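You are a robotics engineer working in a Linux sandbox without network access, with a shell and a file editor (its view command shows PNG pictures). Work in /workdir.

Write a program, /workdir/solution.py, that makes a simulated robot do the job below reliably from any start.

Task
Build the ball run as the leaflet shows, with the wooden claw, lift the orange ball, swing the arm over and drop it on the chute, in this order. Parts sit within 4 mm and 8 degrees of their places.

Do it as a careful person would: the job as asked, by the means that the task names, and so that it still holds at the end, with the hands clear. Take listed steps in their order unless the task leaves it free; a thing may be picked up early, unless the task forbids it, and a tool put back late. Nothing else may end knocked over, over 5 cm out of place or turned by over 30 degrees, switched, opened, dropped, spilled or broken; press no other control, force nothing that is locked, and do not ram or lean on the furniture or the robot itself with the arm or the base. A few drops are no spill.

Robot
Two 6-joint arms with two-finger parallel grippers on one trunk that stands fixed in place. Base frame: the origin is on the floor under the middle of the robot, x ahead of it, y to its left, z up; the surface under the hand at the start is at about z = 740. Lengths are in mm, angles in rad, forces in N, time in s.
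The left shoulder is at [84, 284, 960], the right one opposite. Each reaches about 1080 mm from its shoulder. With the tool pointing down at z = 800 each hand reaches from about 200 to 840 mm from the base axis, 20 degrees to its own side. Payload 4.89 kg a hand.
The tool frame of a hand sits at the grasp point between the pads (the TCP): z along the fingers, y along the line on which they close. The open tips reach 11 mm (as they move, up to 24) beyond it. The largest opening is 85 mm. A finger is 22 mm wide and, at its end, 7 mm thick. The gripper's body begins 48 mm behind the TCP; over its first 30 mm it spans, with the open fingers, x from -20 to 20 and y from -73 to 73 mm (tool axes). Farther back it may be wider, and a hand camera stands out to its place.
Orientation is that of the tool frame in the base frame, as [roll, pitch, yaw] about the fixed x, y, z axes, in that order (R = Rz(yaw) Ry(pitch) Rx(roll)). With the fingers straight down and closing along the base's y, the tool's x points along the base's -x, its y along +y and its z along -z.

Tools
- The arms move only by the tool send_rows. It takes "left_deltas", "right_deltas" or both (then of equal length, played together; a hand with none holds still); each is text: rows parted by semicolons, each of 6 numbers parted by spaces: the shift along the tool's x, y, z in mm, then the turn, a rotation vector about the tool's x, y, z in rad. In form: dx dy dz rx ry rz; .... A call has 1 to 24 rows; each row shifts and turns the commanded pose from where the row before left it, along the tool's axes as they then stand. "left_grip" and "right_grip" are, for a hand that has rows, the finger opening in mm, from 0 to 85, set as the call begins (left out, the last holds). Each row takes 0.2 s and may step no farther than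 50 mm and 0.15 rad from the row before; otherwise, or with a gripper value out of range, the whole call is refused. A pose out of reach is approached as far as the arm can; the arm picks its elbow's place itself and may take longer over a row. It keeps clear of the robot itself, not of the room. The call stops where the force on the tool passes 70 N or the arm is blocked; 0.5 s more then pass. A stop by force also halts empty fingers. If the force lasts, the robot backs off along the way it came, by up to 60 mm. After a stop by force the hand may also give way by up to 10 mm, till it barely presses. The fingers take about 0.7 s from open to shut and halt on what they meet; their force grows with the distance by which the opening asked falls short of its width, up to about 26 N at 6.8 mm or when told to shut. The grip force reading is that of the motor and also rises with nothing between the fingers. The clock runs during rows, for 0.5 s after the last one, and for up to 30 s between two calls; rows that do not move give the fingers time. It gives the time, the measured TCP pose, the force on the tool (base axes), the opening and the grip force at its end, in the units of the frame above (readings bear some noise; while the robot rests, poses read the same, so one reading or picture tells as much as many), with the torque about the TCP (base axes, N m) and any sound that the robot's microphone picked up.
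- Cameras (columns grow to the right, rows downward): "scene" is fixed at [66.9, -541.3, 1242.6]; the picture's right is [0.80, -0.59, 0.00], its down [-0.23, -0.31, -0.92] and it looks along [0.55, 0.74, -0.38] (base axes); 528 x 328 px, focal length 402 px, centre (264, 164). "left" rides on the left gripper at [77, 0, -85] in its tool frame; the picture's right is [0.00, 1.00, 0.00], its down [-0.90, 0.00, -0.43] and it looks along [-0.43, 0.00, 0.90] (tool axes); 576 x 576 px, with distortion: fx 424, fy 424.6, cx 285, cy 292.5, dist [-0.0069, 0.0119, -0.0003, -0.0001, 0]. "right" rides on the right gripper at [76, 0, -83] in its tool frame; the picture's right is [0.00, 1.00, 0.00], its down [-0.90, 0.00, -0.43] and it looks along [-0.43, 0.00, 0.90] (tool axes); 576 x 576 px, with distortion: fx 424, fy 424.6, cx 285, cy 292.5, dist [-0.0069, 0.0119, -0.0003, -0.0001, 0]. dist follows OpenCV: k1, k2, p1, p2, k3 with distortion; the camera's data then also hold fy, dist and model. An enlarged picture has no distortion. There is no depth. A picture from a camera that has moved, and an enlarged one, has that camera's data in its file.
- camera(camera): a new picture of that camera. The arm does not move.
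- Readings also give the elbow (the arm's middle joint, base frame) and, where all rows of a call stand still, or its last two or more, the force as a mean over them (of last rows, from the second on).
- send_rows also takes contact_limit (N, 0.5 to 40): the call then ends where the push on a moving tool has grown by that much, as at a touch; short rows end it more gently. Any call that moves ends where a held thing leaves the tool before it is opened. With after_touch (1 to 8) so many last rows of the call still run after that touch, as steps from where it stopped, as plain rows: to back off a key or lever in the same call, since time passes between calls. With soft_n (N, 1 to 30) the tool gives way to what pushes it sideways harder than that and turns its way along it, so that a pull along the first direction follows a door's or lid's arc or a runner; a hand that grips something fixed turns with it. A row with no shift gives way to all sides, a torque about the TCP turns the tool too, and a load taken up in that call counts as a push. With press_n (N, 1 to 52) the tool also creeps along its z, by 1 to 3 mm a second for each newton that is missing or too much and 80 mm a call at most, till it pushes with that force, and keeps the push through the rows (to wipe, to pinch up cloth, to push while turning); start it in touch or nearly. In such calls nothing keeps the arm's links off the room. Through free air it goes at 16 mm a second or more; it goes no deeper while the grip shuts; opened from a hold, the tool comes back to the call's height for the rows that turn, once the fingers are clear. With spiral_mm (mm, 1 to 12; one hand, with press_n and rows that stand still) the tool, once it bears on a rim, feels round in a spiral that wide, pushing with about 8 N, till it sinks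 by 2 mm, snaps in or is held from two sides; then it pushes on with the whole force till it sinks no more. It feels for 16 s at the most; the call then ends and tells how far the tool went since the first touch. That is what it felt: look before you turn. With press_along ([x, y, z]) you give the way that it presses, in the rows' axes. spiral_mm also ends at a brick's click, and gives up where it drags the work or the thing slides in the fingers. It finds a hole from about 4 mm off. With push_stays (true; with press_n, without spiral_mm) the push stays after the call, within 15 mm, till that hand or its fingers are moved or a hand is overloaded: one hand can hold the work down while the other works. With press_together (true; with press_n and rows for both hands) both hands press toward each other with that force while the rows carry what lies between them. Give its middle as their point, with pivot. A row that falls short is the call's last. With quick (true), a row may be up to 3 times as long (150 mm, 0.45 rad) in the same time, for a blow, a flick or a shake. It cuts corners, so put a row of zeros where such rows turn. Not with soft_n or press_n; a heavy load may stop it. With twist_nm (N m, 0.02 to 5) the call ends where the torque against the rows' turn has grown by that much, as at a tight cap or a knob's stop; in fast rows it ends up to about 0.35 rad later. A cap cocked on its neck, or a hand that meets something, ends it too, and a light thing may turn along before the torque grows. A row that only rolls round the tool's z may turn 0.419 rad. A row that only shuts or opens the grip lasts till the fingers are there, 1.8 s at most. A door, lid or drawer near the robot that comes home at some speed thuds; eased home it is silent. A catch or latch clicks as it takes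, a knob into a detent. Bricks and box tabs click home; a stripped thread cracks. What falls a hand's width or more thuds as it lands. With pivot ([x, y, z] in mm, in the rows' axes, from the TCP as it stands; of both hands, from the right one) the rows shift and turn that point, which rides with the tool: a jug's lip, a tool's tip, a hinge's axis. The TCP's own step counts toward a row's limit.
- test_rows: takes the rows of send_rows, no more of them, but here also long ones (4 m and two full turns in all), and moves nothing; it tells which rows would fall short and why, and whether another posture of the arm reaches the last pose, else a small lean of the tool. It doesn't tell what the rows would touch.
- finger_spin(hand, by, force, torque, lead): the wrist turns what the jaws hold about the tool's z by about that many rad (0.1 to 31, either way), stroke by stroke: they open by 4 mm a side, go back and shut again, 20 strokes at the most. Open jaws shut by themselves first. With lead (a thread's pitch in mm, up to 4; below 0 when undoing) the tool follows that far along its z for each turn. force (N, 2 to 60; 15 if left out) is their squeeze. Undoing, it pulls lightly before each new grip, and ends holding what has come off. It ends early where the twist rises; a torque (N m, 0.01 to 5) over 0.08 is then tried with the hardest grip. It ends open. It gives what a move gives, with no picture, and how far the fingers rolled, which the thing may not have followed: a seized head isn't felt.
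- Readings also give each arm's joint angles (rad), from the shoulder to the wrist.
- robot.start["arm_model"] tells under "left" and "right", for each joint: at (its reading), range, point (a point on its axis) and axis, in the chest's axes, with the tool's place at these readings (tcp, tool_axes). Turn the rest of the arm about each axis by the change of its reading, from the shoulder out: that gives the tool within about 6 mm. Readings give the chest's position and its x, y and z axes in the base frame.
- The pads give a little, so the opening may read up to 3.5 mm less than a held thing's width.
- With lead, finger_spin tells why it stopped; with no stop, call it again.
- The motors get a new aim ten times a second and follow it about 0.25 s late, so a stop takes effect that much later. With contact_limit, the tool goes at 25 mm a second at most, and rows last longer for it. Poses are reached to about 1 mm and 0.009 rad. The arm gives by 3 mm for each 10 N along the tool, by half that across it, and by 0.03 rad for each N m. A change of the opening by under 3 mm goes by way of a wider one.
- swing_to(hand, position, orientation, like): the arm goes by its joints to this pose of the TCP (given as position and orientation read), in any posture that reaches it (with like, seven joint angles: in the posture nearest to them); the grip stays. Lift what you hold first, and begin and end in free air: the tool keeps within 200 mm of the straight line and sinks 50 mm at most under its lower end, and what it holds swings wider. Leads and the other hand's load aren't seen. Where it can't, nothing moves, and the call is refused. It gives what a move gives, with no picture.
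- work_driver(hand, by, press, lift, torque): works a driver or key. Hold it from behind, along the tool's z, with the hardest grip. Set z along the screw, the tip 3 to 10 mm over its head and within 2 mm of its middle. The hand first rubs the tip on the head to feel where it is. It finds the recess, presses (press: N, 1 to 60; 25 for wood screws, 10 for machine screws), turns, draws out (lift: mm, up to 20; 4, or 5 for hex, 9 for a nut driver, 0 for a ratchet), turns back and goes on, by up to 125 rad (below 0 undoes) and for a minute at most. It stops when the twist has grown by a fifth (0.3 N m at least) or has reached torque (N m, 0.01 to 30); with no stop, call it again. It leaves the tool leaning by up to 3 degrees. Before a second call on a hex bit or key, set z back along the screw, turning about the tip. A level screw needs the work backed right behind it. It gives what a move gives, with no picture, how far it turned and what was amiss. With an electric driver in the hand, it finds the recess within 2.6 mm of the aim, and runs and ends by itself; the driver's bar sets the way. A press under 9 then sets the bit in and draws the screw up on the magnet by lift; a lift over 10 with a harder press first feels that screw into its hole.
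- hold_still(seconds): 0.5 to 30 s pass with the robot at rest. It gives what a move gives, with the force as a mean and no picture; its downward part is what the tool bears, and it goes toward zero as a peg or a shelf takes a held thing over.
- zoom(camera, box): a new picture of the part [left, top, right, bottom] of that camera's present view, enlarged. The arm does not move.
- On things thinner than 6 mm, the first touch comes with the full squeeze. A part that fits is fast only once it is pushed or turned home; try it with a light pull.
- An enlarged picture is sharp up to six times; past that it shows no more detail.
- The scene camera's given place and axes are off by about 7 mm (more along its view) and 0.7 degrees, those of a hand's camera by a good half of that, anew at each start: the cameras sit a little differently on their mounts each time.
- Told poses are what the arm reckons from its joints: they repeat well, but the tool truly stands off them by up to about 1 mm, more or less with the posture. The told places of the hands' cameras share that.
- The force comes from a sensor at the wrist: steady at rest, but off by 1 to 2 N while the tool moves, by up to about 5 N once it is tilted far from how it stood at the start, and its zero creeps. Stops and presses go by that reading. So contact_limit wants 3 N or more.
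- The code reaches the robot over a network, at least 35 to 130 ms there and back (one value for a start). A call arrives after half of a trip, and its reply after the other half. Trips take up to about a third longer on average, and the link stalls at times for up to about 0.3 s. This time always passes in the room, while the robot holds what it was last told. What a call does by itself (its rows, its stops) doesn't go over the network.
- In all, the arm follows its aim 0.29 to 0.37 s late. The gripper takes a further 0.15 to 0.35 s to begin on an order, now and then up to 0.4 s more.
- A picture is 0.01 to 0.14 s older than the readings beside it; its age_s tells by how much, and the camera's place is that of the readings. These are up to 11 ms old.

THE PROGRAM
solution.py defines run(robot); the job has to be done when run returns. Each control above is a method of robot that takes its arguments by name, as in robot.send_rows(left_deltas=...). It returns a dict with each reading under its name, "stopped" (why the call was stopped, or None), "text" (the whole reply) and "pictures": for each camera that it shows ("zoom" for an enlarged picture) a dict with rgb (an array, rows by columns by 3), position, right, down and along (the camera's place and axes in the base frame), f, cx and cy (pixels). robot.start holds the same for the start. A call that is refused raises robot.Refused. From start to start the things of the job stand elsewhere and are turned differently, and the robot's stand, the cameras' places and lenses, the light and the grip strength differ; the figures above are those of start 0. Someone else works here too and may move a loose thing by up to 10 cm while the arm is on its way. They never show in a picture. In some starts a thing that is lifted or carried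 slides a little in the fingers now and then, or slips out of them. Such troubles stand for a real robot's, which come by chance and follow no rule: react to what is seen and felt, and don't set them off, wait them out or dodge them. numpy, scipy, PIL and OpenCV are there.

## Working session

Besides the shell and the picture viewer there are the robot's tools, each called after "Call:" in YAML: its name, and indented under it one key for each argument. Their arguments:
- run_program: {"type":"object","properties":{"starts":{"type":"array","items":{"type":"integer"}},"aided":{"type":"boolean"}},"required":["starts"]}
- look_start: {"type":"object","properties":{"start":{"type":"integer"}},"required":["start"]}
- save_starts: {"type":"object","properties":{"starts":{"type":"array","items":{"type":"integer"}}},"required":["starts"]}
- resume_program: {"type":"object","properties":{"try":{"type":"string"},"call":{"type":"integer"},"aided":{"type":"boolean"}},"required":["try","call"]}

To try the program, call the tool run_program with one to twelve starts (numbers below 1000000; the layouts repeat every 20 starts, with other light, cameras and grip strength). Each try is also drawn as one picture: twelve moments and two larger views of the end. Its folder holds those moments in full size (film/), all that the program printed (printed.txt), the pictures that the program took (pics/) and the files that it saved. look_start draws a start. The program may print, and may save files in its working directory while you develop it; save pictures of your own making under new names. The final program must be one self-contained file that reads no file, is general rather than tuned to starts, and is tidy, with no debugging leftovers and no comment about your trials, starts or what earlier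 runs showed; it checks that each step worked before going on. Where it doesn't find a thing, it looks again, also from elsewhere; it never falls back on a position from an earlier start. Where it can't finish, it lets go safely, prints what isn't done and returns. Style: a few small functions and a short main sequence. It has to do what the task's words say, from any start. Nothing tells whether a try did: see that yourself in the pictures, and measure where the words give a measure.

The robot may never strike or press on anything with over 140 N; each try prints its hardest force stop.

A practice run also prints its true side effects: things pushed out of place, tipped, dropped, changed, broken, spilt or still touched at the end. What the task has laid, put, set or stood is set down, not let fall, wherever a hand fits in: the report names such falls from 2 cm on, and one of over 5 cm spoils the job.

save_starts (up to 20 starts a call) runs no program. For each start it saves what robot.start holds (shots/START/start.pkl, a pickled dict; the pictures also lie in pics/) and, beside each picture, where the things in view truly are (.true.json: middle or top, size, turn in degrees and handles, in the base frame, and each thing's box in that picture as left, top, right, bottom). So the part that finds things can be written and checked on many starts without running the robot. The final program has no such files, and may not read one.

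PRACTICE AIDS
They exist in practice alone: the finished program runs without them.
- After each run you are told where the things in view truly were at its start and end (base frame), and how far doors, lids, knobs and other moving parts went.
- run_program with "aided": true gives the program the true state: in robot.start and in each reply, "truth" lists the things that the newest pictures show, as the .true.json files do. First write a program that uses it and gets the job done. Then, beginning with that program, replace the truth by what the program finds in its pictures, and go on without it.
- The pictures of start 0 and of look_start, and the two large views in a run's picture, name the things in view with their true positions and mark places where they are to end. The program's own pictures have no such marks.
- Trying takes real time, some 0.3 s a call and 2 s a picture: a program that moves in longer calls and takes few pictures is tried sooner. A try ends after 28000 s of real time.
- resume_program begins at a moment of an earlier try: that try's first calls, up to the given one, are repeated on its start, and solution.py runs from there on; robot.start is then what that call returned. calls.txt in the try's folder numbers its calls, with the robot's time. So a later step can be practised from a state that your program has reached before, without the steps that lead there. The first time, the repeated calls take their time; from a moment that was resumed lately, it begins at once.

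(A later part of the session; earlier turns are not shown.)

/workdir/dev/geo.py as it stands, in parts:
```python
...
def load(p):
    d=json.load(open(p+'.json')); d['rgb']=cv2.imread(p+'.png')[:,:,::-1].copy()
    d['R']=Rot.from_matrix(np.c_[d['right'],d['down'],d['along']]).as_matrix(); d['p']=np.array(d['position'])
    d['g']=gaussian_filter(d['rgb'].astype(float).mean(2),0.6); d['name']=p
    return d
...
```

View /tmp/a.png

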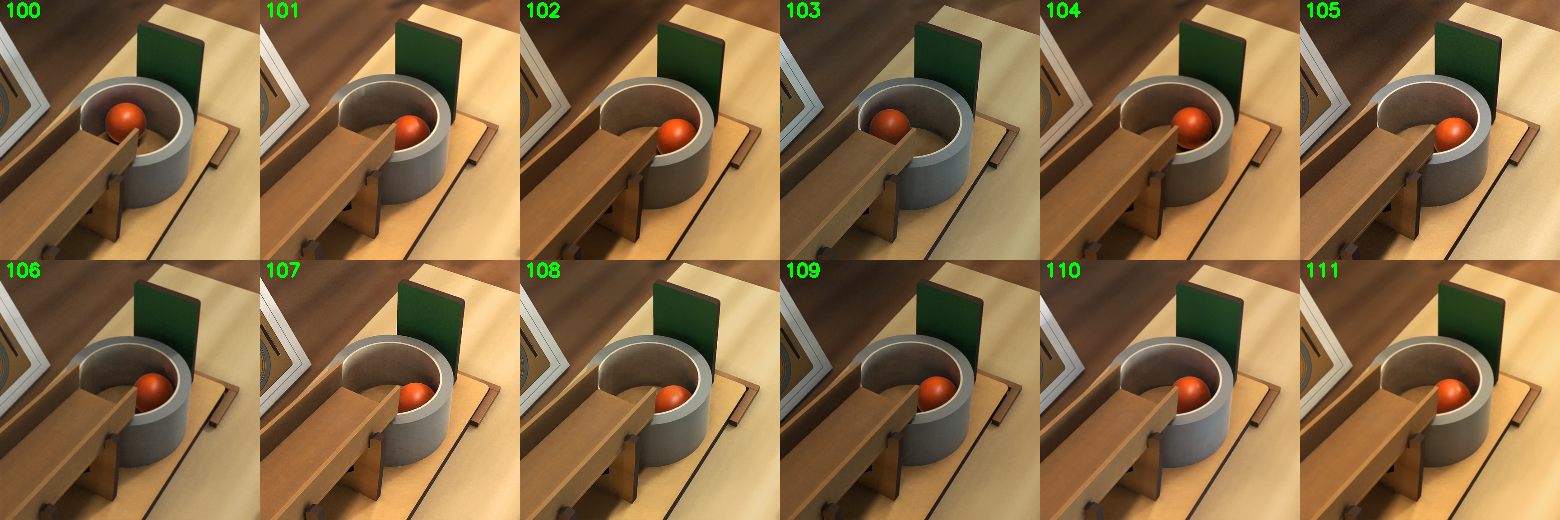

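View /tmp/s106.png

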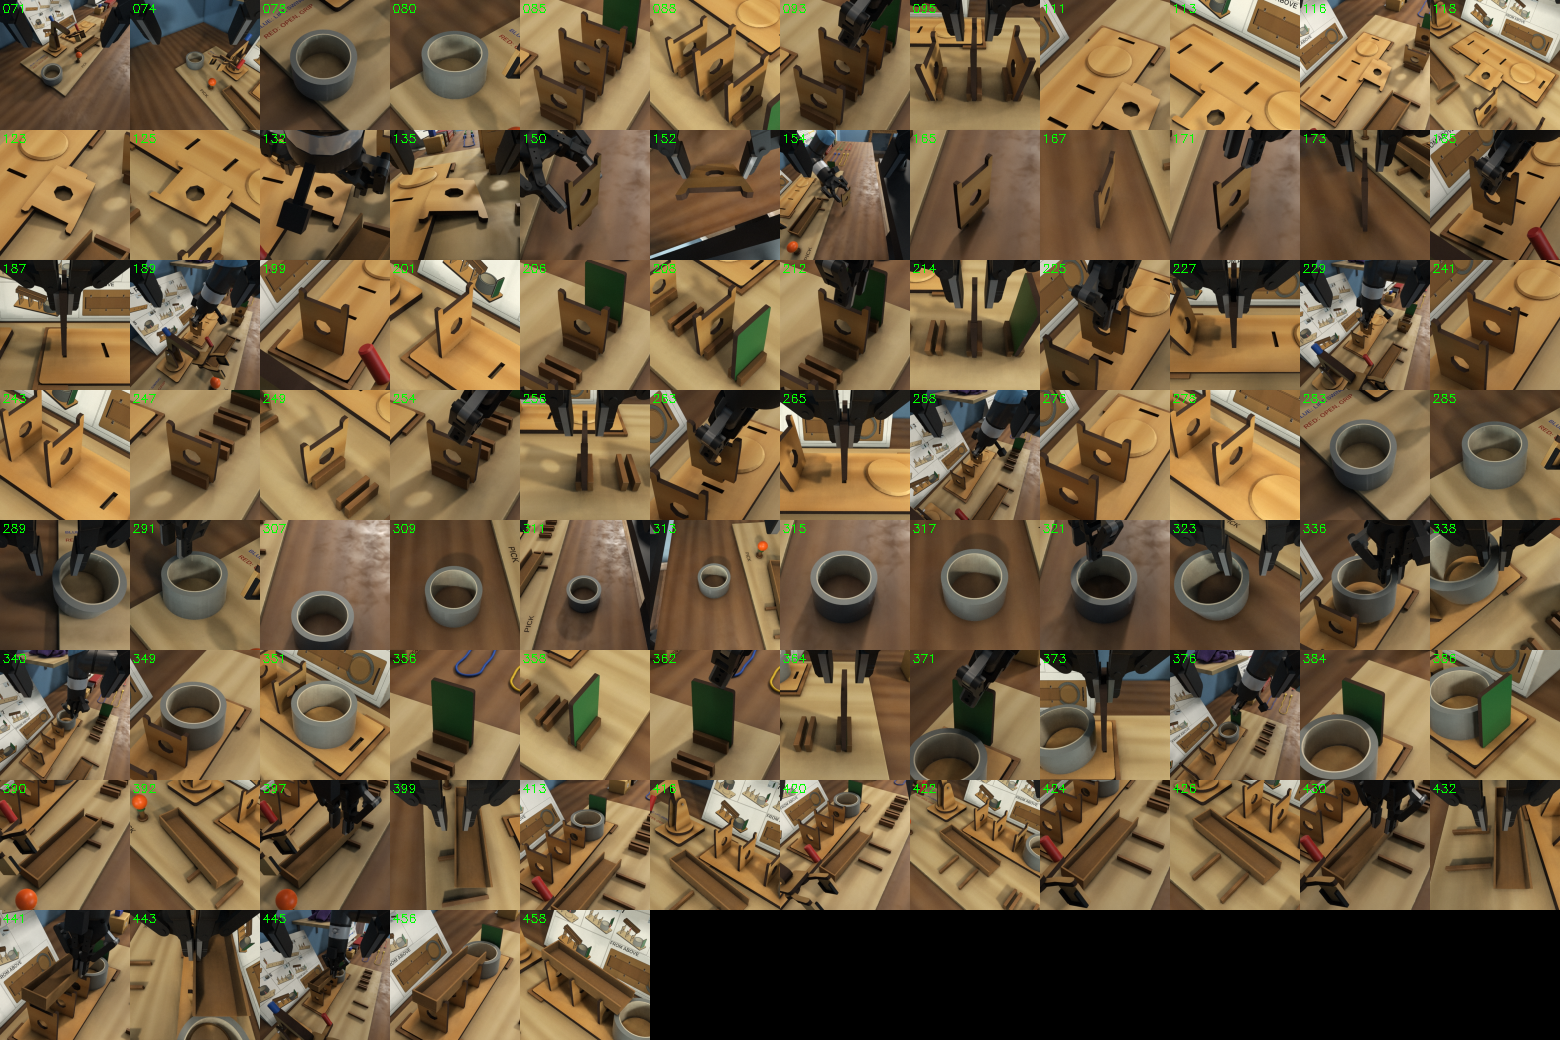

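View /tmp/s111.png

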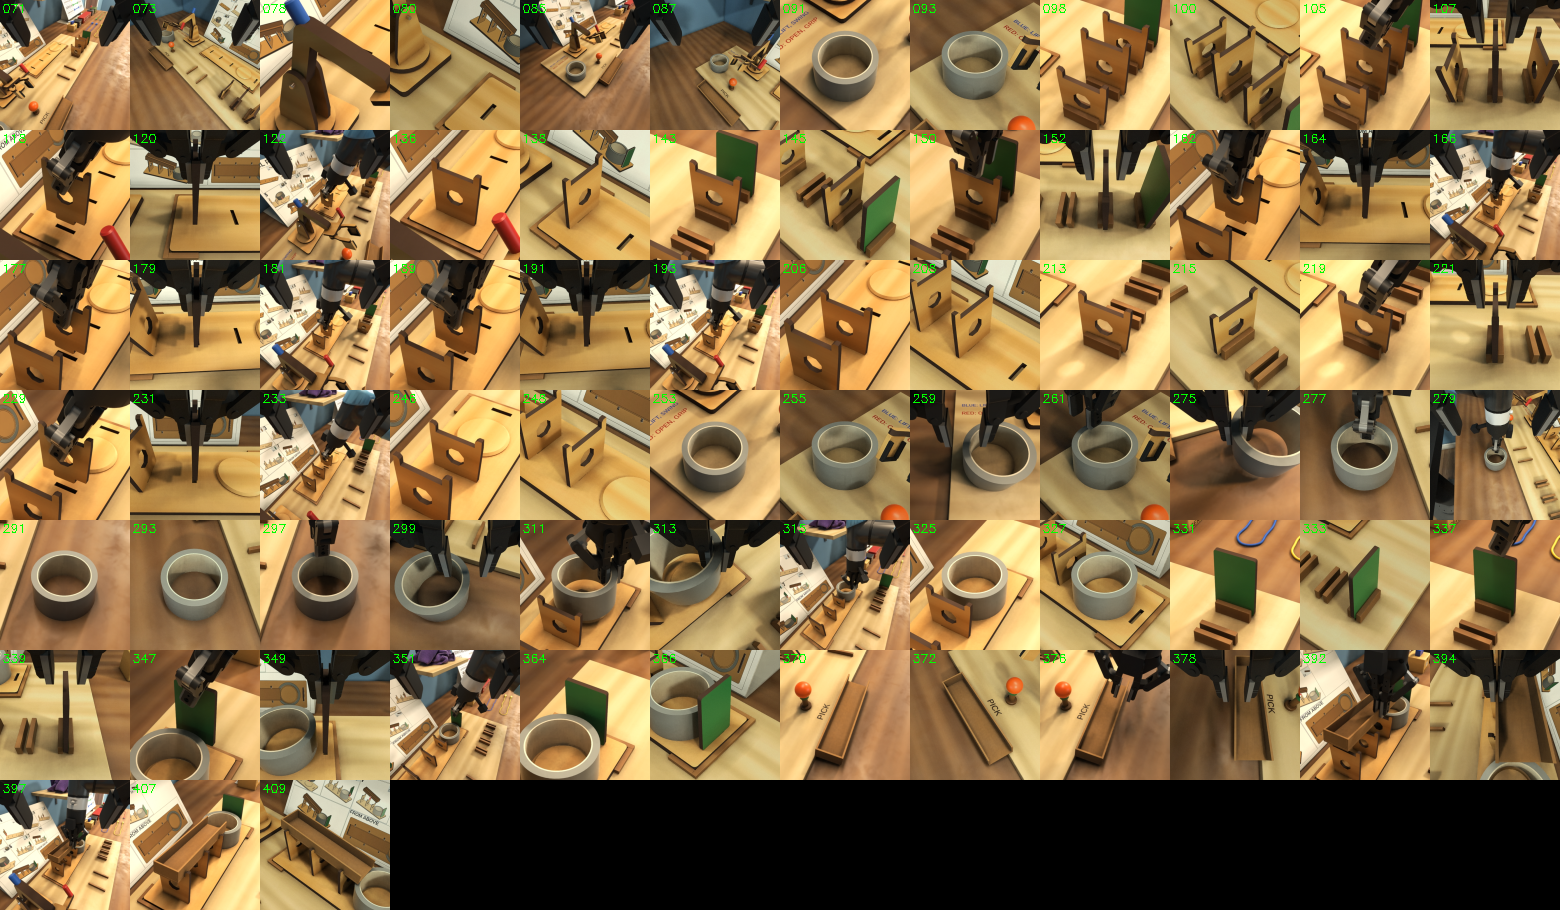

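```bash
cd /workdir; cmp solution.py dev/solution_021.py && echo unchanged; ls runs | tail -2
```

```text
unchanged
021_start110
021_start111
```

Call:
run_program:
  starts: [112,113,114,115,116,117,118,119]

```text
start 112: the program ran to its end; ended at 853 s after 435 calls; force stops 0; side effects: none; picture: runs/022_start112/film.png
truly, at the start (base frame, mm): tall trestle middle [530.0, -255.0, 802.0], turned 0.0 degrees; middle trestle middle [530.0, -310.0, 797.0], turned 0.0 degrees; short trestle middle [530.0, -200.0, 793.0], turned 0.0 degrees; long card chute middle [539.0, -89.0, 773.0], turned -125.0 degrees; cloth tape roll middle [492.0, 393.0, 775.0], turned -157.0 degrees; green backstop middle [530.0, -365.0, 803.0], turned 0.0 degrees; wooden claw middle [548.0, 149.0, 910.0], turned to 0.0 degrees (shut 0.0, open 22.0); orange ball middle [515.0, 180.0, 804.0], turned 90.0 degrees; claw finger middle [533.0, 198.0, 910.0], turned to 0.0 degrees (shut 0.0, open 22.0); arm boom middle [645.0, 180.0, 905.0], turned to 34.8 degrees (shut 0.0, open 35.0); arm turret middle [685.0, 180.0, 796.0], turned to 0.0 degrees (shut 0.0, open 90.0); purple t-shirt middle [868.0, -350.0, 1085.0], its own corners (two of the hem, then the upper outer ends) [[919.0, -361.0, 1052.0], [913.0, -324.0, 1051.0], [841.0, -291.0, 1051.0], [874.0, -462.0, 1057.0]], the middle of its top edge [819.0, -363.0, 1051.0], 17% lying open; orange t-shirt middle [862.0, 401.0, 1085.0], its own corners (two of the hem, then the upper outer ends) [[835.0, 443.0, 1051.0], [872.0, 404.0, 1051.0], [838.0, 292.0, 1051.0], [828.0, 370.0, 1051.0]], the middle of its top edge [847.0, 379.0, 1120.0], 16% lying open; course plate middle [685.0, -110.0, 761.0], turned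 -90.0 degrees; arm deck middle [610.0, -20.0, 765.0], turned -90.0 degrees
truly, at the end (base frame, mm): tall trestle middle [685.0, 14.0, 803.0], turned 0.0 degrees; middle trestle middle [685.0, -56.0, 798.0], turned 1.0 degrees; short trestle middle [685.0, -126.0, 793.0], turned 0.0 degrees; long card chute middle [685.0, -63.0, 838.0], turned -90.0 degrees; cloth tape roll middle [685.0, -196.0, 787.0], turned 105.0 degrees; green backstop middle [685.0, -256.0, 804.0], turned 0.0 degrees; wooden claw middle [720.0, 45.0, 894.0], turned to 22.0 degrees (shut 0.0, open 22.0); orange ball middle [664.0, -200.0, 784.0], turned 4.0 degrees; claw finger middle [656.0, 27.0, 894.0], turned to 22.0 degrees (shut 0.0, open 22.0); arm boom middle [685.0, 135.0, 902.0], turned to 29.7 degrees (shut 0.0, open 35.0); arm deck middle [610.0, -20.0, 765.0], turned -90.0 degrees; purple t-shirt middle [868.0, -350.0, 1085.0], its own corners (two of the hem, then the upper outer ends) [[919.0, -361.0, 1052.0], [913.0, -324.0, 1051.0], [841.0, -291.0, 1051.0], [874.0, -462.0, 1057.0]], the middle of its top edge [819.0, -363.0, 1051.0], 17% lying open; arm turret middle [685.0, 180.0, 796.0], turned to 89.8 degrees (shut 0.0, open 90.0); course plate middle [685.0, -111.0, 761.0], turned -90.0 degrees; ball run leaflet middle [885.0, -20.0, 873.0], turned -90.0 degrees
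truly, parts that move: wooden claw turns from 0 (shut) to 22 (open) degrees: 0 at the start, 0 to 22 on the way, 22 at the end; claw finger turns from 0 (shut) to 22 (open) degrees: 0 at the start, 0 to 22 on the way, 22 at the end; arm boom turns from 0 (shut) to 35 (open) degrees: 34.8 at the start, -0 to 34.8 on the way, 29.7 at the end; arm turret turns from 0 (shut) to 90 (open) degrees: 0 at the start, 0 to 90 on the way, 89.8 at the end
The ball run is built, and the ball has rolled down the chute into the tape roll.

start 113: the program ran to its end; ended at 1091 s after 556 calls; force stops 0; side effects: none; picture: runs/022_start113/film.png
truly, at the start (base frame, mm): tall trestle middle [530.0, -305.0, 802.0], turned 0.0 degrees; middle trestle middle [530.0, -360.0, 797.0], turned 0.0 degrees; short trestle middle [530.0, -250.0, 793.0], turned 0.0 degrees; long card chute middle [436.0, 152.0, 762.0], turned -87.0 degrees; cloth tape roll middle [565.0, 341.0, 776.0], turned -147.0 degrees; green backstop middle [530.0, -415.0, 803.0], turned 0.0 degrees; wooden claw middle [548.0, 99.0, 910.0], turned to 0.0 degrees (shut 0.0, open 22.0); orange ball middle [515.0, 130.0, 804.0], turned 90.0 degrees; arm boom middle [645.0, 130.0, 905.0], turned to 34.8 degrees (shut 0.0, open 35.0); claw finger middle [533.0, 148.0, 910.0], turned to 0.0 degrees (shut 0.0, open 22.0); orange t-shirt middle [862.0, 351.0, 1085.0], its own corners (two of the hem, then the upper outer ends) [[835.0, 393.0, 1051.0], [872.0, 354.0, 1051.0], [838.0, 242.0, 1051.0], [828.0, 320.0, 1051.0]], the middle of its top edge [847.0, 329.0, 1120.0], 16% lying open; arm turret middle [685.0, 130.0, 796.0], turned to 0.0 degrees (shut 0.0, open 90.0); purple t-shirt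 middle [868.0, -400.0, 1085.0], its own corners (two of the hem, then the upper outer ends) [[919.0, -411.0, 1052.0], [913.0, -374.0, 1051.0], [841.0, -341.0, 1051.0], [874.0, -511.0, 1057.0]], the middle of its top edge [820.0, -413.0, 1051.0], 17% lying open; course plate middle [685.0, -160.0, 761.0], turned -90.0 degrees; arm deck middle [610.0, -70.0, 765.0], turned -90.0 degrees
truly, at the end (base frame, mm): tall trestle middle [684.0, -34.0, 803.0], turned 0.0 degrees; middle trestle middle [684.0, -104.0, 798.0], turned 0.0 degrees; short trestle middle [684.0, -174.0, 793.0], turned 1.0 degrees; long card chute middle [685.0, -112.0, 837.0], turned -90.0 degrees; cloth tape roll middle [685.0, -245.0, 787.0], turned 92.0 degrees; green backstop middle [684.0, -305.0, 804.0], turned 0.0 degrees; wooden claw middle [720.0, -3.0, 897.0], turned to 22.0 degrees (shut 0.0, open 22.0); orange ball middle [670.0, -259.0, 784.0], turned 117.0 degrees; claw finger middle [656.0, -22.0, 898.0], turned to 22.0 degrees (shut 0.0, open 22.0); arm boom middle [685.0, 87.0, 903.0], turned to 31.2 degrees (shut 0.0, open 35.0); arm deck middle [610.0, -70.0, 765.0], turned -90.0 degrees; purple t-shirt middle [868.0, -400.0, 1085.0], its own corners (two of the hem, then the upper outer ends) [[919.0, -411.0, 1052.0], [913.0, -374.0, 1051.0], [841.0, -341.0, 1051.0], [874.0, -511.0, 1057.0]], the middle of its top edge [820.0, -413.0, 1051.0], 17% lying open; arm turret middle [685.0, 130.0, 796.0], turned to 89.9 degrees (shut 0.0, open 90.0); course plate middle [684.0, -159.0, 761.0], turned -90.0 degrees; ball run leaflet middle [884.0, -47.0, 873.0], turned -90.0 degrees
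truly, parts that move: wooden claw turns from 0 (shut) to 22 (open) degrees: 0 at the start, 0 to 22 on the way, 22 at the end; arm boom turns from 0 (shut) to 35 (open) degrees: 34.8 at the start, -0 to 34.8 on the way, 31.2 at the end; claw finger turns from 0 (shut) to 22 (open) degrees: 0 at the start, 0 to 22 on the way, 22 at the end; arm turret turns from 0 (shut) to 90 (open) degrees: 0 at the start, 0 to 90 on the way, 89.9 at the end
The ball run is built, and the ball has rolled down the chute into the tape roll.

start 114: the program ran to its end; ended at 1015 s after 490 calls; force stops 0; side effects: none; picture: runs/022_start114/film.png
truly, at the start (base frame, mm): tall trestle middle [580.0, -155.0, 802.0], turned 0.0 degrees; middle trestle middle [580.0, -210.0, 797.0], turned 0.0 degrees; short trestle middle [580.0, -100.0, 793.0], turned 0.0 degrees; long card chute middle [482.0, 24.0, 765.0], turned 70.0 degrees; cloth tape roll middle [651.0, 416.0, 778.0], turned 70.0 degrees; green backstop middle [580.0, -265.0, 803.0], turned 0.0 degrees; wooden claw middle [598.0, 249.0, 910.0], turned to 0.0 degrees (shut 0.0, open 22.0); orange ball middle [565.0, 280.0, 804.0], turned 90.0 degrees; claw finger middle [583.0, 298.0, 910.0], turned to 0.0 degrees (shut 0.0, open 22.0); arm boom middle [695.0, 280.0, 905.0], turned to 34.8 degrees (shut 0.0, open 35.0); arm turret middle [735.0, 280.0, 796.0], turned to 0.0 degrees (shut 0.0, open 90.0); orange t-shirt middle [912.0, 501.0, 1085.0], its own corners (two of the hem, then the upper outer ends) [[885.0, 543.0, 1051.0], [922.0, 504.0, 1051.0], [888.0, 392.0, 1051.0], [878.0, 470.0, 1051.0]], the middle of its top edge [897.0, 479.0, 1120.0], 16% lying open; arm deck middle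 [660.0, 80.0, 765.0], turned -90.0 degrees; course plate middle [735.0, -10.0, 761.0], turned -90.0 degrees
truly, at the end (base frame, mm): tall trestle middle [735.0, 114.0, 803.0], turned 0.0 degrees; middle trestle middle [735.0, 44.0, 798.0], turned 0.0 degrees; short trestle middle [735.0, -26.0, 793.0], turned 0.0 degrees; long card chute middle [735.0, 36.0, 837.0], turned -90.0 degrees; cloth tape roll middle [734.0, -97.0, 787.0], turned 110.0 degrees; green backstop middle [734.0, -157.0, 804.0], turned -1.0 degrees; wooden claw middle [770.0, 145.0, 895.0], turned to 20.4 degrees (shut 0.0, open 22.0); orange ball middle [714.0, -103.0, 784.0], turned 66.0 degrees; claw finger middle [707.0, 127.0, 896.0], turned to 20.4 degrees (shut 0.0, open 22.0); arm boom middle [735.0, 236.0, 902.0], turned to 30.2 degrees (shut 0.0, open 35.0); arm deck middle [660.0, 80.0, 765.0], turned -90.0 degrees; purple t-shirt middle [918.0, -250.0, 1085.0], its own corners (two of the hem, then the upper outer ends) [[969.0, -261.0, 1052.0], [963.0, -224.0, 1051.0], [891.0, -191.0, 1051.0], [924.0, -362.0, 1057.0]], the middle of its top edge [869.0, -263.0, 1051.0], 17% lying open; arm turret middle [735.0, 280.0, 796.0], turned to 90.0 degrees (shut 0.0, open 90.0); course plate middle [734.0, -11.0, 761.0], turned -90.0 degrees; ball run leaflet middle [935.0, 80.0, 873.0], turned -90.0 degrees
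truly, parts that move: wooden claw turns from 0 (shut) to 22 (open) degrees: 0 at the start, 0 to 22 on the way, 20.4 at the end; claw finger turns from 0 (shut) to 22 (open) degrees: 0 at the start, 0 to 22 on the way, 20.4 at the end; arm boom turns from 0 (shut) to 35 (open) degrees: 34.8 at the start, -0 to 34.8 on the way, 30.2 at the end; arm turret turns from 0 (shut) to 90 (open) degrees: 0 at the start, 0 to 90 on the way, 90 at the end
The ball run is built, and the ball has rolled down the chute into the tape roll.

start 115: the program ran to its end; ended at 1015 s after 506 calls; force stops 0; side effects: none; picture: runs/022_start115/film.png
truly, at the start (base frame, mm): tall trestle middle [530.0, -355.0, 802.0], turned 0.0 degrees; middle trestle middle [530.0, -410.0, 797.0], turned 0.0 degrees; short trestle middle [530.0, -300.0, 793.0], turned 0.0 degrees; long card chute middle [486.0, -126.0, 773.0], turned 47.0 degrees; cloth tape roll middle [460.0, 268.0, 774.0], turned -20.0 degrees; green backstop middle [530.0, -465.0, 803.0], turned 0.0 degrees; wooden claw middle [548.0, 49.0, 910.0], turned to 0.0 degrees (shut 0.0, open 22.0); orange ball middle [515.0, 80.0, 804.0], turned 90.0 degrees; claw finger middle [533.0, 98.0, 910.0], turned to 0.0 degrees (shut 0.0, open 22.0); arm boom middle [645.0, 80.0, 905.0], turned to 34.8 degrees (shut 0.0, open 35.0); purple t-shirt middle [868.0, -450.0, 1085.0], its own corners (two of the hem, then the upper outer ends) [[919.0, -461.0, 1052.0], [913.0, -424.0, 1051.0], [841.0, -391.0, 1051.0], [874.0, -561.0, 1057.0]], the middle of its top edge [820.0, -463.0, 1051.0], 17% lying open; arm turret middle [685.0, 80.0, 796.0], turned to 0.0 degrees (shut 0.0, open 90.0); course plate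 middle [685.0, -210.0, 761.0], turned -90.0 degrees; arm deck middle [610.0, -120.0, 765.0], turned -90.0 degrees
truly, at the end (base frame, mm): tall trestle middle [685.0, -86.0, 803.0], turned 0.0 degrees; middle trestle middle [685.0, -156.0, 798.0], turned 0.0 degrees; short trestle middle [685.0, -226.0, 793.0], turned 0.0 degrees; long card chute middle [684.0, -162.0, 838.0], turned -90.0 degrees; cloth tape roll middle [685.0, -295.0, 787.0], turned -104.0 degrees; green backstop middle [686.0, -357.0, 804.0], turned 0.0 degrees; wooden claw middle [720.0, -54.0, 896.0], turned to 21.0 degrees (shut 0.0, open 22.0); orange ball middle [668.0, -308.0, 784.0], turned 127.0 degrees; claw finger middle [657.0, -72.0, 897.0], turned to 21.0 degrees (shut 0.0, open 22.0); arm boom middle [685.0, 36.0, 902.0], turned to 30.6 degrees (shut 0.0, open 35.0); arm deck middle [610.0, -120.0, 765.0], turned -90.0 degrees; purple t-shirt middle [868.0, -450.0, 1085.0], its own corners (two of the hem, then the upper outer ends) [[919.0, -461.0, 1052.0], [913.0, -424.0, 1051.0], [841.0, -391.0, 1051.0], [874.0, -561.0, 1057.0]], the middle of its top edge [820.0, -463.0, 1051.0], 17% lying open; arm turret middle [685.0, 80.0, 796.0], turned to 90.0 degrees (shut 0.0, open 90.0); course plate middle [685.0, -211.0, 761.0], turned -90.0 degrees; ball run leaflet middle [885.0, -120.0, 873.0], turned -90.0 degrees
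truly, parts that move: wooden claw turns from 0 (shut) to 22 (open) degrees: 0 at the start, 0 to 22 on the way, 21 at the end; claw finger turns from 0 (shut) to 22 (open) degrees: 0 at the start, 0 to 22 on the way, 21 at the end; arm boom turns from 0 (shut) to 35 (open) degrees: 34.8 at the start, -0 to 34.8 on the way, 30.6 at the end; arm turret turns from 0 (shut) to 90 (open) degrees: 0 at the start, 0 to 90 on the way, 90 at the end
The ball run is built, and the ball has rolled down the chute into the tape roll.

start 116: the program ran to its end; ended at 828 s after 433 calls; force stops 0; side effects: none; picture: runs/022_start116/film.png
truly, at the start (base frame, mm): tall trestle middle [580.0, -255.0, 802.0], turned 0.0 degrees; middle trestle middle [580.0, -310.0, 797.0], turned 0.0 degrees; short trestle middle [580.0, -200.0, 793.0], turned 0.0 degrees; long card chute middle [481.0, -84.0, 763.0], turned 101.0 degrees; cloth tape roll middle [478.0, 249.0, 774.0], turned -3.0 degrees; green backstop middle [580.0, -365.0, 803.0], turned 0.0 degrees; wooden claw middle [598.0, 149.0, 910.0], turned to 0.0 degrees (shut 0.0, open 22.0); orange ball middle [565.0, 180.0, 804.0], turned 90.0 degrees; claw finger middle [583.0, 198.0, 910.0], turned to 0.0 degrees (shut 0.0, open 22.0); arm boom middle [695.0, 180.0, 905.0], turned to 34.8 degrees (shut 0.0, open 35.0); purple t-shirt middle [918.0, -350.0, 1085.0], its own corners (two of the hem, then the upper outer ends) [[969.0, -361.0, 1052.0], [963.0, -324.0, 1051.0], [891.0, -291.0, 1051.0], [924.0, -462.0, 1057.0]], the middle of its top edge [869.0, -363.0, 1051.0], 17% lying open; course plate middle [735.0, -110.0, 761.0], turned -90.0 degrees; arm turret middle [735.0, 180.0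, 796.0], turned to 0.0 degrees (shut 0.0, open 90.0); arm deck middle [660.0, -20.0, 765.0], turned -90.0 degrees; orange t-shirt middle [912.0, 401.0, 1085.0], its own corners (two of the hem, then the upper outer ends) [[885.0, 443.0, 1051.0], [922.0, 404.0, 1051.0], [888.0, 292.0, 1051.0], [878.0, 370.0, 1051.0]], the middle of its top edge [897.0, 379.0, 1120.0], 16% lying open
truly, at the end (base frame, mm): tall trestle middle [736.0, 15.0, 803.0], turned -1.0 degrees; middle trestle middle [735.0, -55.0, 798.0], turned 0.0 degrees; short trestle middle [735.0, -125.0, 793.0], turned -1.0 degrees; long card chute middle [735.0, -63.0, 838.0], turned -90.0 degrees; cloth tape roll middle [735.0, -195.0, 787.0], turned -62.0 degrees; green backstop middle [734.0, -256.0, 804.0], turned 0.0 degrees; wooden claw middle [771.0, 46.0, 895.0], turned to 21.8 degrees (shut 0.0, open 22.0); orange ball middle [750.0, -209.0, 784.0], turned -179.0 degrees; claw finger middle [707.0, 27.0, 896.0], turned to 21.8 degrees (shut 0.0, open 22.0); arm boom middle [735.0, 136.0, 902.0], turned to 30.4 degrees (shut 0.0, open 35.0); arm deck middle [660.0, -20.0, 765.0], turned -90.0 degrees; purple t-shirt middle [918.0, -350.0, 1085.0], its own corners (two of the hem, then the upper outer ends) [[969.0, -361.0, 1052.0], [963.0, -324.0, 1051.0], [891.0, -291.0, 1051.0], [924.0, -462.0, 1057.0]], the middle of its top edge [869.0, -363.0, 1051.0], 17% lying open; arm turret middle [735.0, 180.0, 796.0], turned to 90.0 degrees (shut 0.0, open 90.0); course plate middle [735.0, -110.0, 761.0], turned -90.0 degrees; ball run leaflet middle [935.0, -20.0, 873.0], turned -90.0 degrees
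truly, parts that move: wooden claw turns from 0 (shut) to 22 (open) degrees: 0 at the start, 0 to 22 on the way, 21.8 at the end; claw finger turns from 0 (shut) to 22 (open) degrees: 0 at the start, 0 to 22 on the way, 21.8 at the end; arm boom turns from 0 (shut) to 35 (open) degrees: 34.8 at the start, -0 to 34.8 on the way, 30.4 at the end; arm turret turns from 0 (shut) to 90 (open) degrees: 0 at the start, 0 to 90 on the way, 90 at the end
The ball run is built, and the ball has rolled down the chute into the tape roll.

start 117: the program ran to its end; ended at 886 s after 438 calls; force stops 0; side effects: none; picture: runs/022_start117/film.png
truly, at the start (base frame, mm): tall trestle middle [530.0, -205.0, 802.0], turned 0.0 degrees; middle trestle middle [530.0, -260.0, 797.0], turned 0.0 degrees; short trestle middle [530.0, -150.0, 793.0], turned 0.0 degrees; long card chute middle [502.0, 67.0, 770.0], turned 140.0 degrees; cloth tape roll middle [456.0, 418.0, 774.0], turned 39.0 degrees; green backstop middle [530.0, -315.0, 803.0], turned 0.0 degrees; wooden claw middle [548.0, 199.0, 910.0], turned to 0.0 degrees (shut 0.0, open 22.0); orange ball middle [515.0, 230.0, 804.0], turned 90.0 degrees; arm boom middle [645.0, 230.0, 905.0], turned to 34.8 degrees (shut 0.0, open 35.0); claw finger middle [533.0, 248.0, 910.0], turned to 0.0 degrees (shut 0.0, open 22.0); arm turret middle [685.0, 230.0, 796.0], turned to 0.0 degrees (shut 0.0, open 90.0); course plate middle [685.0, -60.0, 761.0], turned -90.0 degrees; arm deck middle [610.0, 30.0, 765.0], turned -90.0 degrees; ball run leaflet middle [887.0, 30.0, 873.0], turned -91.0 degrees
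truly, at the end (base frame, mm): tall trestle middle [684.0, 66.0, 803.0], turned 0.0 degrees; middle trestle middle [684.0, -4.0, 798.0], turned 0.0 degrees; short trestle middle [684.0, -74.0, 793.0], turned 0.0 degrees; long card chute middle [684.0, -13.0, 837.0], turned -90.0 degrees; cloth tape roll middle [685.0, -145.0, 787.0], turned -59.0 degrees; green backstop middle [685.0, -205.0, 804.0], turned 0.0 degrees; wooden claw middle [721.0, 97.0, 897.0], turned to 22.0 degrees (shut 0.0, open 22.0); orange ball middle [668.0, -158.0, 784.0], turned -9.0 degrees; claw finger middle [657.0, 78.0, 898.0], turned to 22.0 degrees (shut 0.0, open 22.0); arm boom middle [685.0, 186.0, 903.0], turned to 31.2 degrees (shut 0.0, open 35.0); arm deck middle [610.0, 30.0, 765.0], turned -90.0 degrees; purple t-shirt middle [868.0, -300.0, 1085.0], its own corners (two of the hem, then the upper outer ends) [[919.0, -311.0, 1052.0], [913.0, -274.0, 1051.0], [841.0, -241.0, 1051.0], [874.0, -412.0, 1057.0]], the middle of its top edge [819.0, -313.0, 1051.0], 17% lying open; arm turret middle [685.0, 230.0, 796.0], turned to 90.0 degrees (shut 0.0, open 90.0); course plate middle [684.0, -59.0, 761.0], turned -90.0 degrees; ball run leaflet middle [887.0, 30.0, 873.0], turned -91.0 degrees
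truly, parts that move: wooden claw turns from 0 (shut) to 22 (open) degrees: 0 at the start, 0 to 22 on the way, 22 at the end; arm boom turns from 0 (shut) to 35 (open) degrees: 34.8 at the start, -0 to 34.8 on the way, 31.2 at the end; claw finger turns from 0 (shut) to 22 (open) degrees: 0 at the start, 0 to 22 on the way, 22 at the end; arm turret turns from 0 (shut) to 90 (open) degrees: 0 at the start, 0 to 90 on the way, 90 at the end
The ball run is built, and the ball has rolled down the chute into the tape roll.

start 118: the program ran to its end; ended at 893 s after 455 calls; force stops 0; side effects: none; picture: runs/022_start118/film.png
truly, at the start (base frame, mm): tall trestle middle [530.0, -355.0, 802.0], turned 0.0 degrees; middle trestle middle [530.0, -410.0, 797.0], turned 0.0 degrees; short trestle middle [530.0, -300.0, 793.0], turned 0.0 degrees; long card chute middle [430.0, -75.0, 761.0], turned 67.0 degrees; cloth tape roll middle [500.0, 222.0, 778.0], turned 100.0 degrees; green backstop middle [530.0, -465.0, 803.0], turned 0.0 degrees; wooden claw middle [548.0, 49.0, 910.0], turned to 0.0 degrees (shut 0.0, open 22.0); orange ball middle [515.0, 80.0, 804.0], turned 90.0 degrees; claw finger middle [533.0, 98.0, 910.0], turned to 0.0 degrees (shut 0.0, open 22.0); arm boom middle [645.0, 80.0, 905.0], turned to 34.8 degrees (shut 0.0, open 35.0); purple t-shirt middle [868.0, -450.0, 1085.0], its own corners (two of the hem, then the upper outer ends) [[919.0, -461.0, 1052.0], [913.0, -424.0, 1051.0], [841.0, -391.0, 1051.0], [874.0, -562.0, 1057.0]], the middle of its top edge [819.0, -463.0, 1051.0], 17% lying open; arm turret middle [685.0, 80.0, 796.0], turned to 0.0 degrees (shut 0.0, open 90.0)
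truly, at the end (base frame, mm): tall trestle middle [684.0, -86.0, 803.0], turned 0.0 degrees; middle trestle middle [685.0, -156.0, 798.0], turned 0.0 degrees; short trestle middle [685.0, -226.0, 793.0], turned 0.0 degrees; long card chute middle [685.0, -163.0, 838.0], turned -90.0 degrees; cloth tape roll middle [685.0, -296.0, 787.0], turned 0.0 degrees; green backstop middle [684.0, -357.0, 804.0], turned 0.0 degrees; wooden claw middle [721.0, -54.0, 896.0], turned to 21.8 degrees (shut 0.0, open 22.0); orange ball middle [671.0, -312.0, 784.0], turned 106.0 degrees; claw finger middle [657.0, -72.0, 897.0], turned to 21.8 degrees (shut 0.0, open 22.0); arm boom middle [685.0, 36.0, 902.0], turned to 30.8 degrees (shut 0.0, open 35.0); arm deck middle [610.0, -120.0, 765.0], turned -90.0 degrees; purple t-shirt middle [868.0, -450.0, 1085.0], its own corners (two of the hem, then the upper outer ends) [[919.0, -461.0, 1052.0], [913.0, -424.0, 1051.0], [841.0, -391.0, 1051.0], [874.0, -562.0, 1057.0]], the middle of its top edge [819.0, -463.0, 1051.0], 17% lying open; arm turret middle [685.0, 80.0, 796.0], turned to 90.0 degrees (shut 0.0, open 90.0); course plate middle [684.0, -211.0, 761.0], turned -90.0 degrees; ball run leaflet middle [885.0, -120.0, 873.0], turned -90.0 degrees
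truly, parts that move: wooden claw turns from 0 (shut) to 22 (open) degrees: 0 at the start, 0 to 22 on the way, 21.8 at the end; claw finger turns from 0 (shut) to 22 (open) degrees: 0 at the start, 0 to 22 on the way, 21.8 at the end; arm boom turns from 0 (shut) to 35 (open) degrees: 34.8 at the start, -0 to 34.8 on the way, 30.8 at the end; arm turret turns from 0 (shut) to 90 (open) degrees: 0 at the start, 0 to 90 on the way, 90 at the end
The ball run is built, and the ball has rolled down the chute into the tape roll.

start 119: the program ran to its end; ended at 856 s after 446 calls; force stops 0; side effects: none; picture: runs/022_start119/film.png
truly, at the start (base frame, mm): tall trestle middle [630.0, -355.0, 802.0], turned 0.0 degrees; middle trestle middle [630.0, -410.0, 797.0], turned 0.0 degrees; short trestle middle [630.0, -300.0, 793.0], turned 0.0 degrees; long card chute middle [617.0, -93.0, 772.0], turned 111.0 degrees; cloth tape roll middle [678.0, 194.0, 778.0], turned -135.0 degrees; green backstop middle [630.0, -465.0, 803.0], turned 0.0 degrees; wooden claw middle [648.0, 49.0, 910.0], turned to 0.0 degrees (shut 0.0, open 22.0); orange ball middle [615.0, 80.0, 804.0], turned 90.0 degrees; claw finger middle [633.0, 98.0, 910.0], turned to 0.0 degrees (shut 0.0, open 22.0); arm boom middle [745.0, 80.0, 905.0], turned to 34.8 degrees (shut 0.0, open 35.0); arm turret middle [785.0, 80.0, 796.0], turned to 0.0 degrees (shut 0.0, open 90.0)
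truly, at the end (base frame, mm): tall trestle middle [785.0, -85.0, 803.0], turned 0.0 degrees; middle trestle middle [785.0, -155.0, 798.0], turned -1.0 degrees; short trestle middle [785.0, -224.0, 793.0], turned -1.0 degrees; long card chute middle [785.0, -163.0, 838.0], turned -90.0 degrees; cloth tape roll middle [786.0, -295.0, 787.0], turned -175.0 degrees; green backstop middle [785.0, -355.0, 804.0], turned 0.0 degrees; wooden claw middle [820.0, -53.0, 901.0], turned to 21.3 degrees (shut 0.0, open 22.0); orange ball middle [771.0, -309.0, 784.0], turned 111.0 degrees; claw finger middle [756.0, -71.0, 902.0], turned to 21.3 degrees (shut 0.0, open 22.0); arm boom middle [785.0, 38.0, 904.0], turned to 32.7 degrees (shut 0.0, open 35.0); arm deck middle [710.0, -120.0, 765.0], turned -90.0 degrees; purple t-shirt middle [968.0, -450.0, 1085.0], its own corners (two of the hem, then the upper outer ends) [[1019.0, -461.0, 1052.0], [1013.0, -424.0, 1051.0], [941.0, -391.0, 1051.0], [974.0, -562.0, 1057.0]], the middle of its top edge [919.0, -463.0, 1051.0], 17% lying open; arm turret middle [785.0, 80.0, 796.0], turned to 89.7 degrees (shut 0.0, open 90.0); course plate middle [785.0, -209.0, 761.0], turned -90.0 degrees; ball run leaflet middle [985.0, -120.0, 873.0], turned -90.0 degrees
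truly, parts that move: wooden claw turns from 0 (shut) to 22 (open) degrees: 0 at the start, 0 to 21.3 on the way, 21.3 at the end; claw finger turns from 0 (shut) to 22 (open) degrees: 0 at the start, 0 to 21.3 on the way, 21.3 at the end; arm boom turns from 0 (shut) to 35 (open) degrees: 34.8 at the start, -0 to 34.8 on the way, 32.7 at the end; arm turret turns from 0 (shut) to 90 (open) degrees: 0 at the start, 0 to 90 on the way, 89.7 at the end
The ball run is built, and the ball has rolled down the chute into the tape roll.
```

```bash
cd /workdir; python - <<'E'
import glob,pickle,numpy as np,cv2,json
for d in sorted(glob.glob('runs/*_start*')):
    if int(d.split('start')[1])%20==13:
        try: L=pickle.load(open(d+'/log.pkl','rb'))['log']
        except Exception: continue
        for l in L:
            t=[v for k,v in (l.get('truth') or {}).items() if 'leaflet' in k]
            if t: print(d,'leaflet at t=%.0f'%l['time'],t[0]['centre']); break
rows=[]; ends=[]
def th(f,txt,n=150):
    im=cv2.rotate(cv2.resize(cv2.imread(f),(n,n),interpolation=cv2.INTER_AREA),cv2.ROTATE_180); cv2.putText(im,txt,(2,12),0,.42,(0,255,0),1); return im
for s in range(100,120):
    d=glob.glob('runs/02[12]_start%d'%s)[0]
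    F=sorted(glob.glob(d+'/pics/*_zoom.png'),key=lambda f:int(f.split('/')[-1].split('_')[0]))
    C={int(l.split()[0]):(float(l.split()[1]),l.split()[3]) for l in open(d+'/calls.txt') if l.split()[0].isdigit()}
    J=[json.load(open(f[:-3]+'json')) for f in F]; N=[int(f.split('/')[-1].split('_')[0]) for f in F]
    span=np.array([576/j['f']*(j['position'][2]-780)/-j['along'][2] for j in J])
    ev=[i for i in range(len(F)-1) if span[i]>330 and span[i+1]>330 and N[i+1]-N[i]<=3 and C[N[i]][0]>165 and i<len(F)-18]
    print(s,len(F),[(N[i],C[N[i]][0]) for i in ev])
    if s!=106:
        for i in ev: rows.append(np.hstack([th(F[k],'%d:%d'%(s,N[k])) for k in range(i-6,i+4)]))
    if s>=112: ends.append(th(F[-1],'%d end'%s))
cv2.imwrite('/tmp/a.png',np.vstack(rows+[np.hstack(ends+[0*ends[0]]*2)]))
E
cmp solution.py dev/solution_021.py && echo unchanged
```

```text
runs/010_start33 leaflet at t=10 [884.0, -47.0, 873.0]
runs/011_start33 leaflet at t=11 [884.0, -47.0, 873.0]
runs/015_start53 leaflet at t=12 [884.0, -47.0, 873.0]
runs/016_start73 leaflet at t=13 [884.0, -47.0, 873.0]
runs/017_start73 leaflet at t=13 [884.0, -47.0, 873.0]
runs/018_start73 leaflet at t=13 [884.0, -47.0, 873.0]
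unchangedTraceback (most recent call last):
  File "<stdin>", line 18, in <module>
KeyError: 441
```

View /tmp/a.png

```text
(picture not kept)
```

```bash
cd /workdir; python - <<'E'
import glob,numpy as np,cv2,json
rows=[]; ends=[]
def th(f,txt,n=150):
    im=cv2.rotate(cv2.resize(cv2.imread(f),(n,n),interpolation=cv2.INTER_AREA),cv2.ROTATE_180); cv2.putText(im,txt,(2,12),0,.42,(0,255,0),1); return im
for s in range(100,120):
    d=glob.glob('runs/02[12]_start%d'%s)[0]
    F=sorted(glob.glob(d+'/pics/*_zoom.png'),key=lambda f:int(f.split('/')[-1].split('_')[0]))
    J=[json.load(open(f[:-3]+'json')) for f in F]; N=[int(f.split('/')[-1].split('_')[0]) for f in F]
    span=np.array([576/j['f']*(j['position'][2]-780)/-j['along'][2] for j in J])
    ev=[i for i in range(len(F)-18) if span[i]>330 and span[i+1]>330 and N[i+1]-N[i]<=3 and N[i]>100]
    print(s,len(F),[N[i] for i in ev])
    if s!=106:
        for i in ev: rows.append(np.hstack([th(F[k],'%d:%d'%(s,N[k])) for k in range(i-6,i+4)]))
    if s>=112: ends.append(th(F[-1],'%d end'%s))
    if s in (113,114,115):
        ims=[th(f,str(n),110) for f,n in zip(F[13:-16],N[13:-16])]; ims+=[0*ims[0]]*(-len(ims)%14)
        cv2.imwrite('/tmp/s%d.png'%s,np.vstack([np.hstack(ims[i:i+14]) for i in range(0,len(ims),14)]))
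cv2.imwrite('/tmp/b.png',np.vstack(rows+[np.hstack(ends+[0*ends[0]]*2)]))
E
```

```text
100 100 [360]
101 89 [308]
102 100 [356]
103 100 [354]
104 100 [362]
105 103 [361]
106 124 [116, 311, 413, 420, 456]
107 100 [352]
108 100 [356]
109 100 [357]
110 100 [353]
111 110 [407]
112 100 [351]
113 127 [423, 425, 427, 478]
114 111 [411]
115 115 [304, 426]
116 100 [352]
117 100 [357]
118 103 [370]
119 100 []
```

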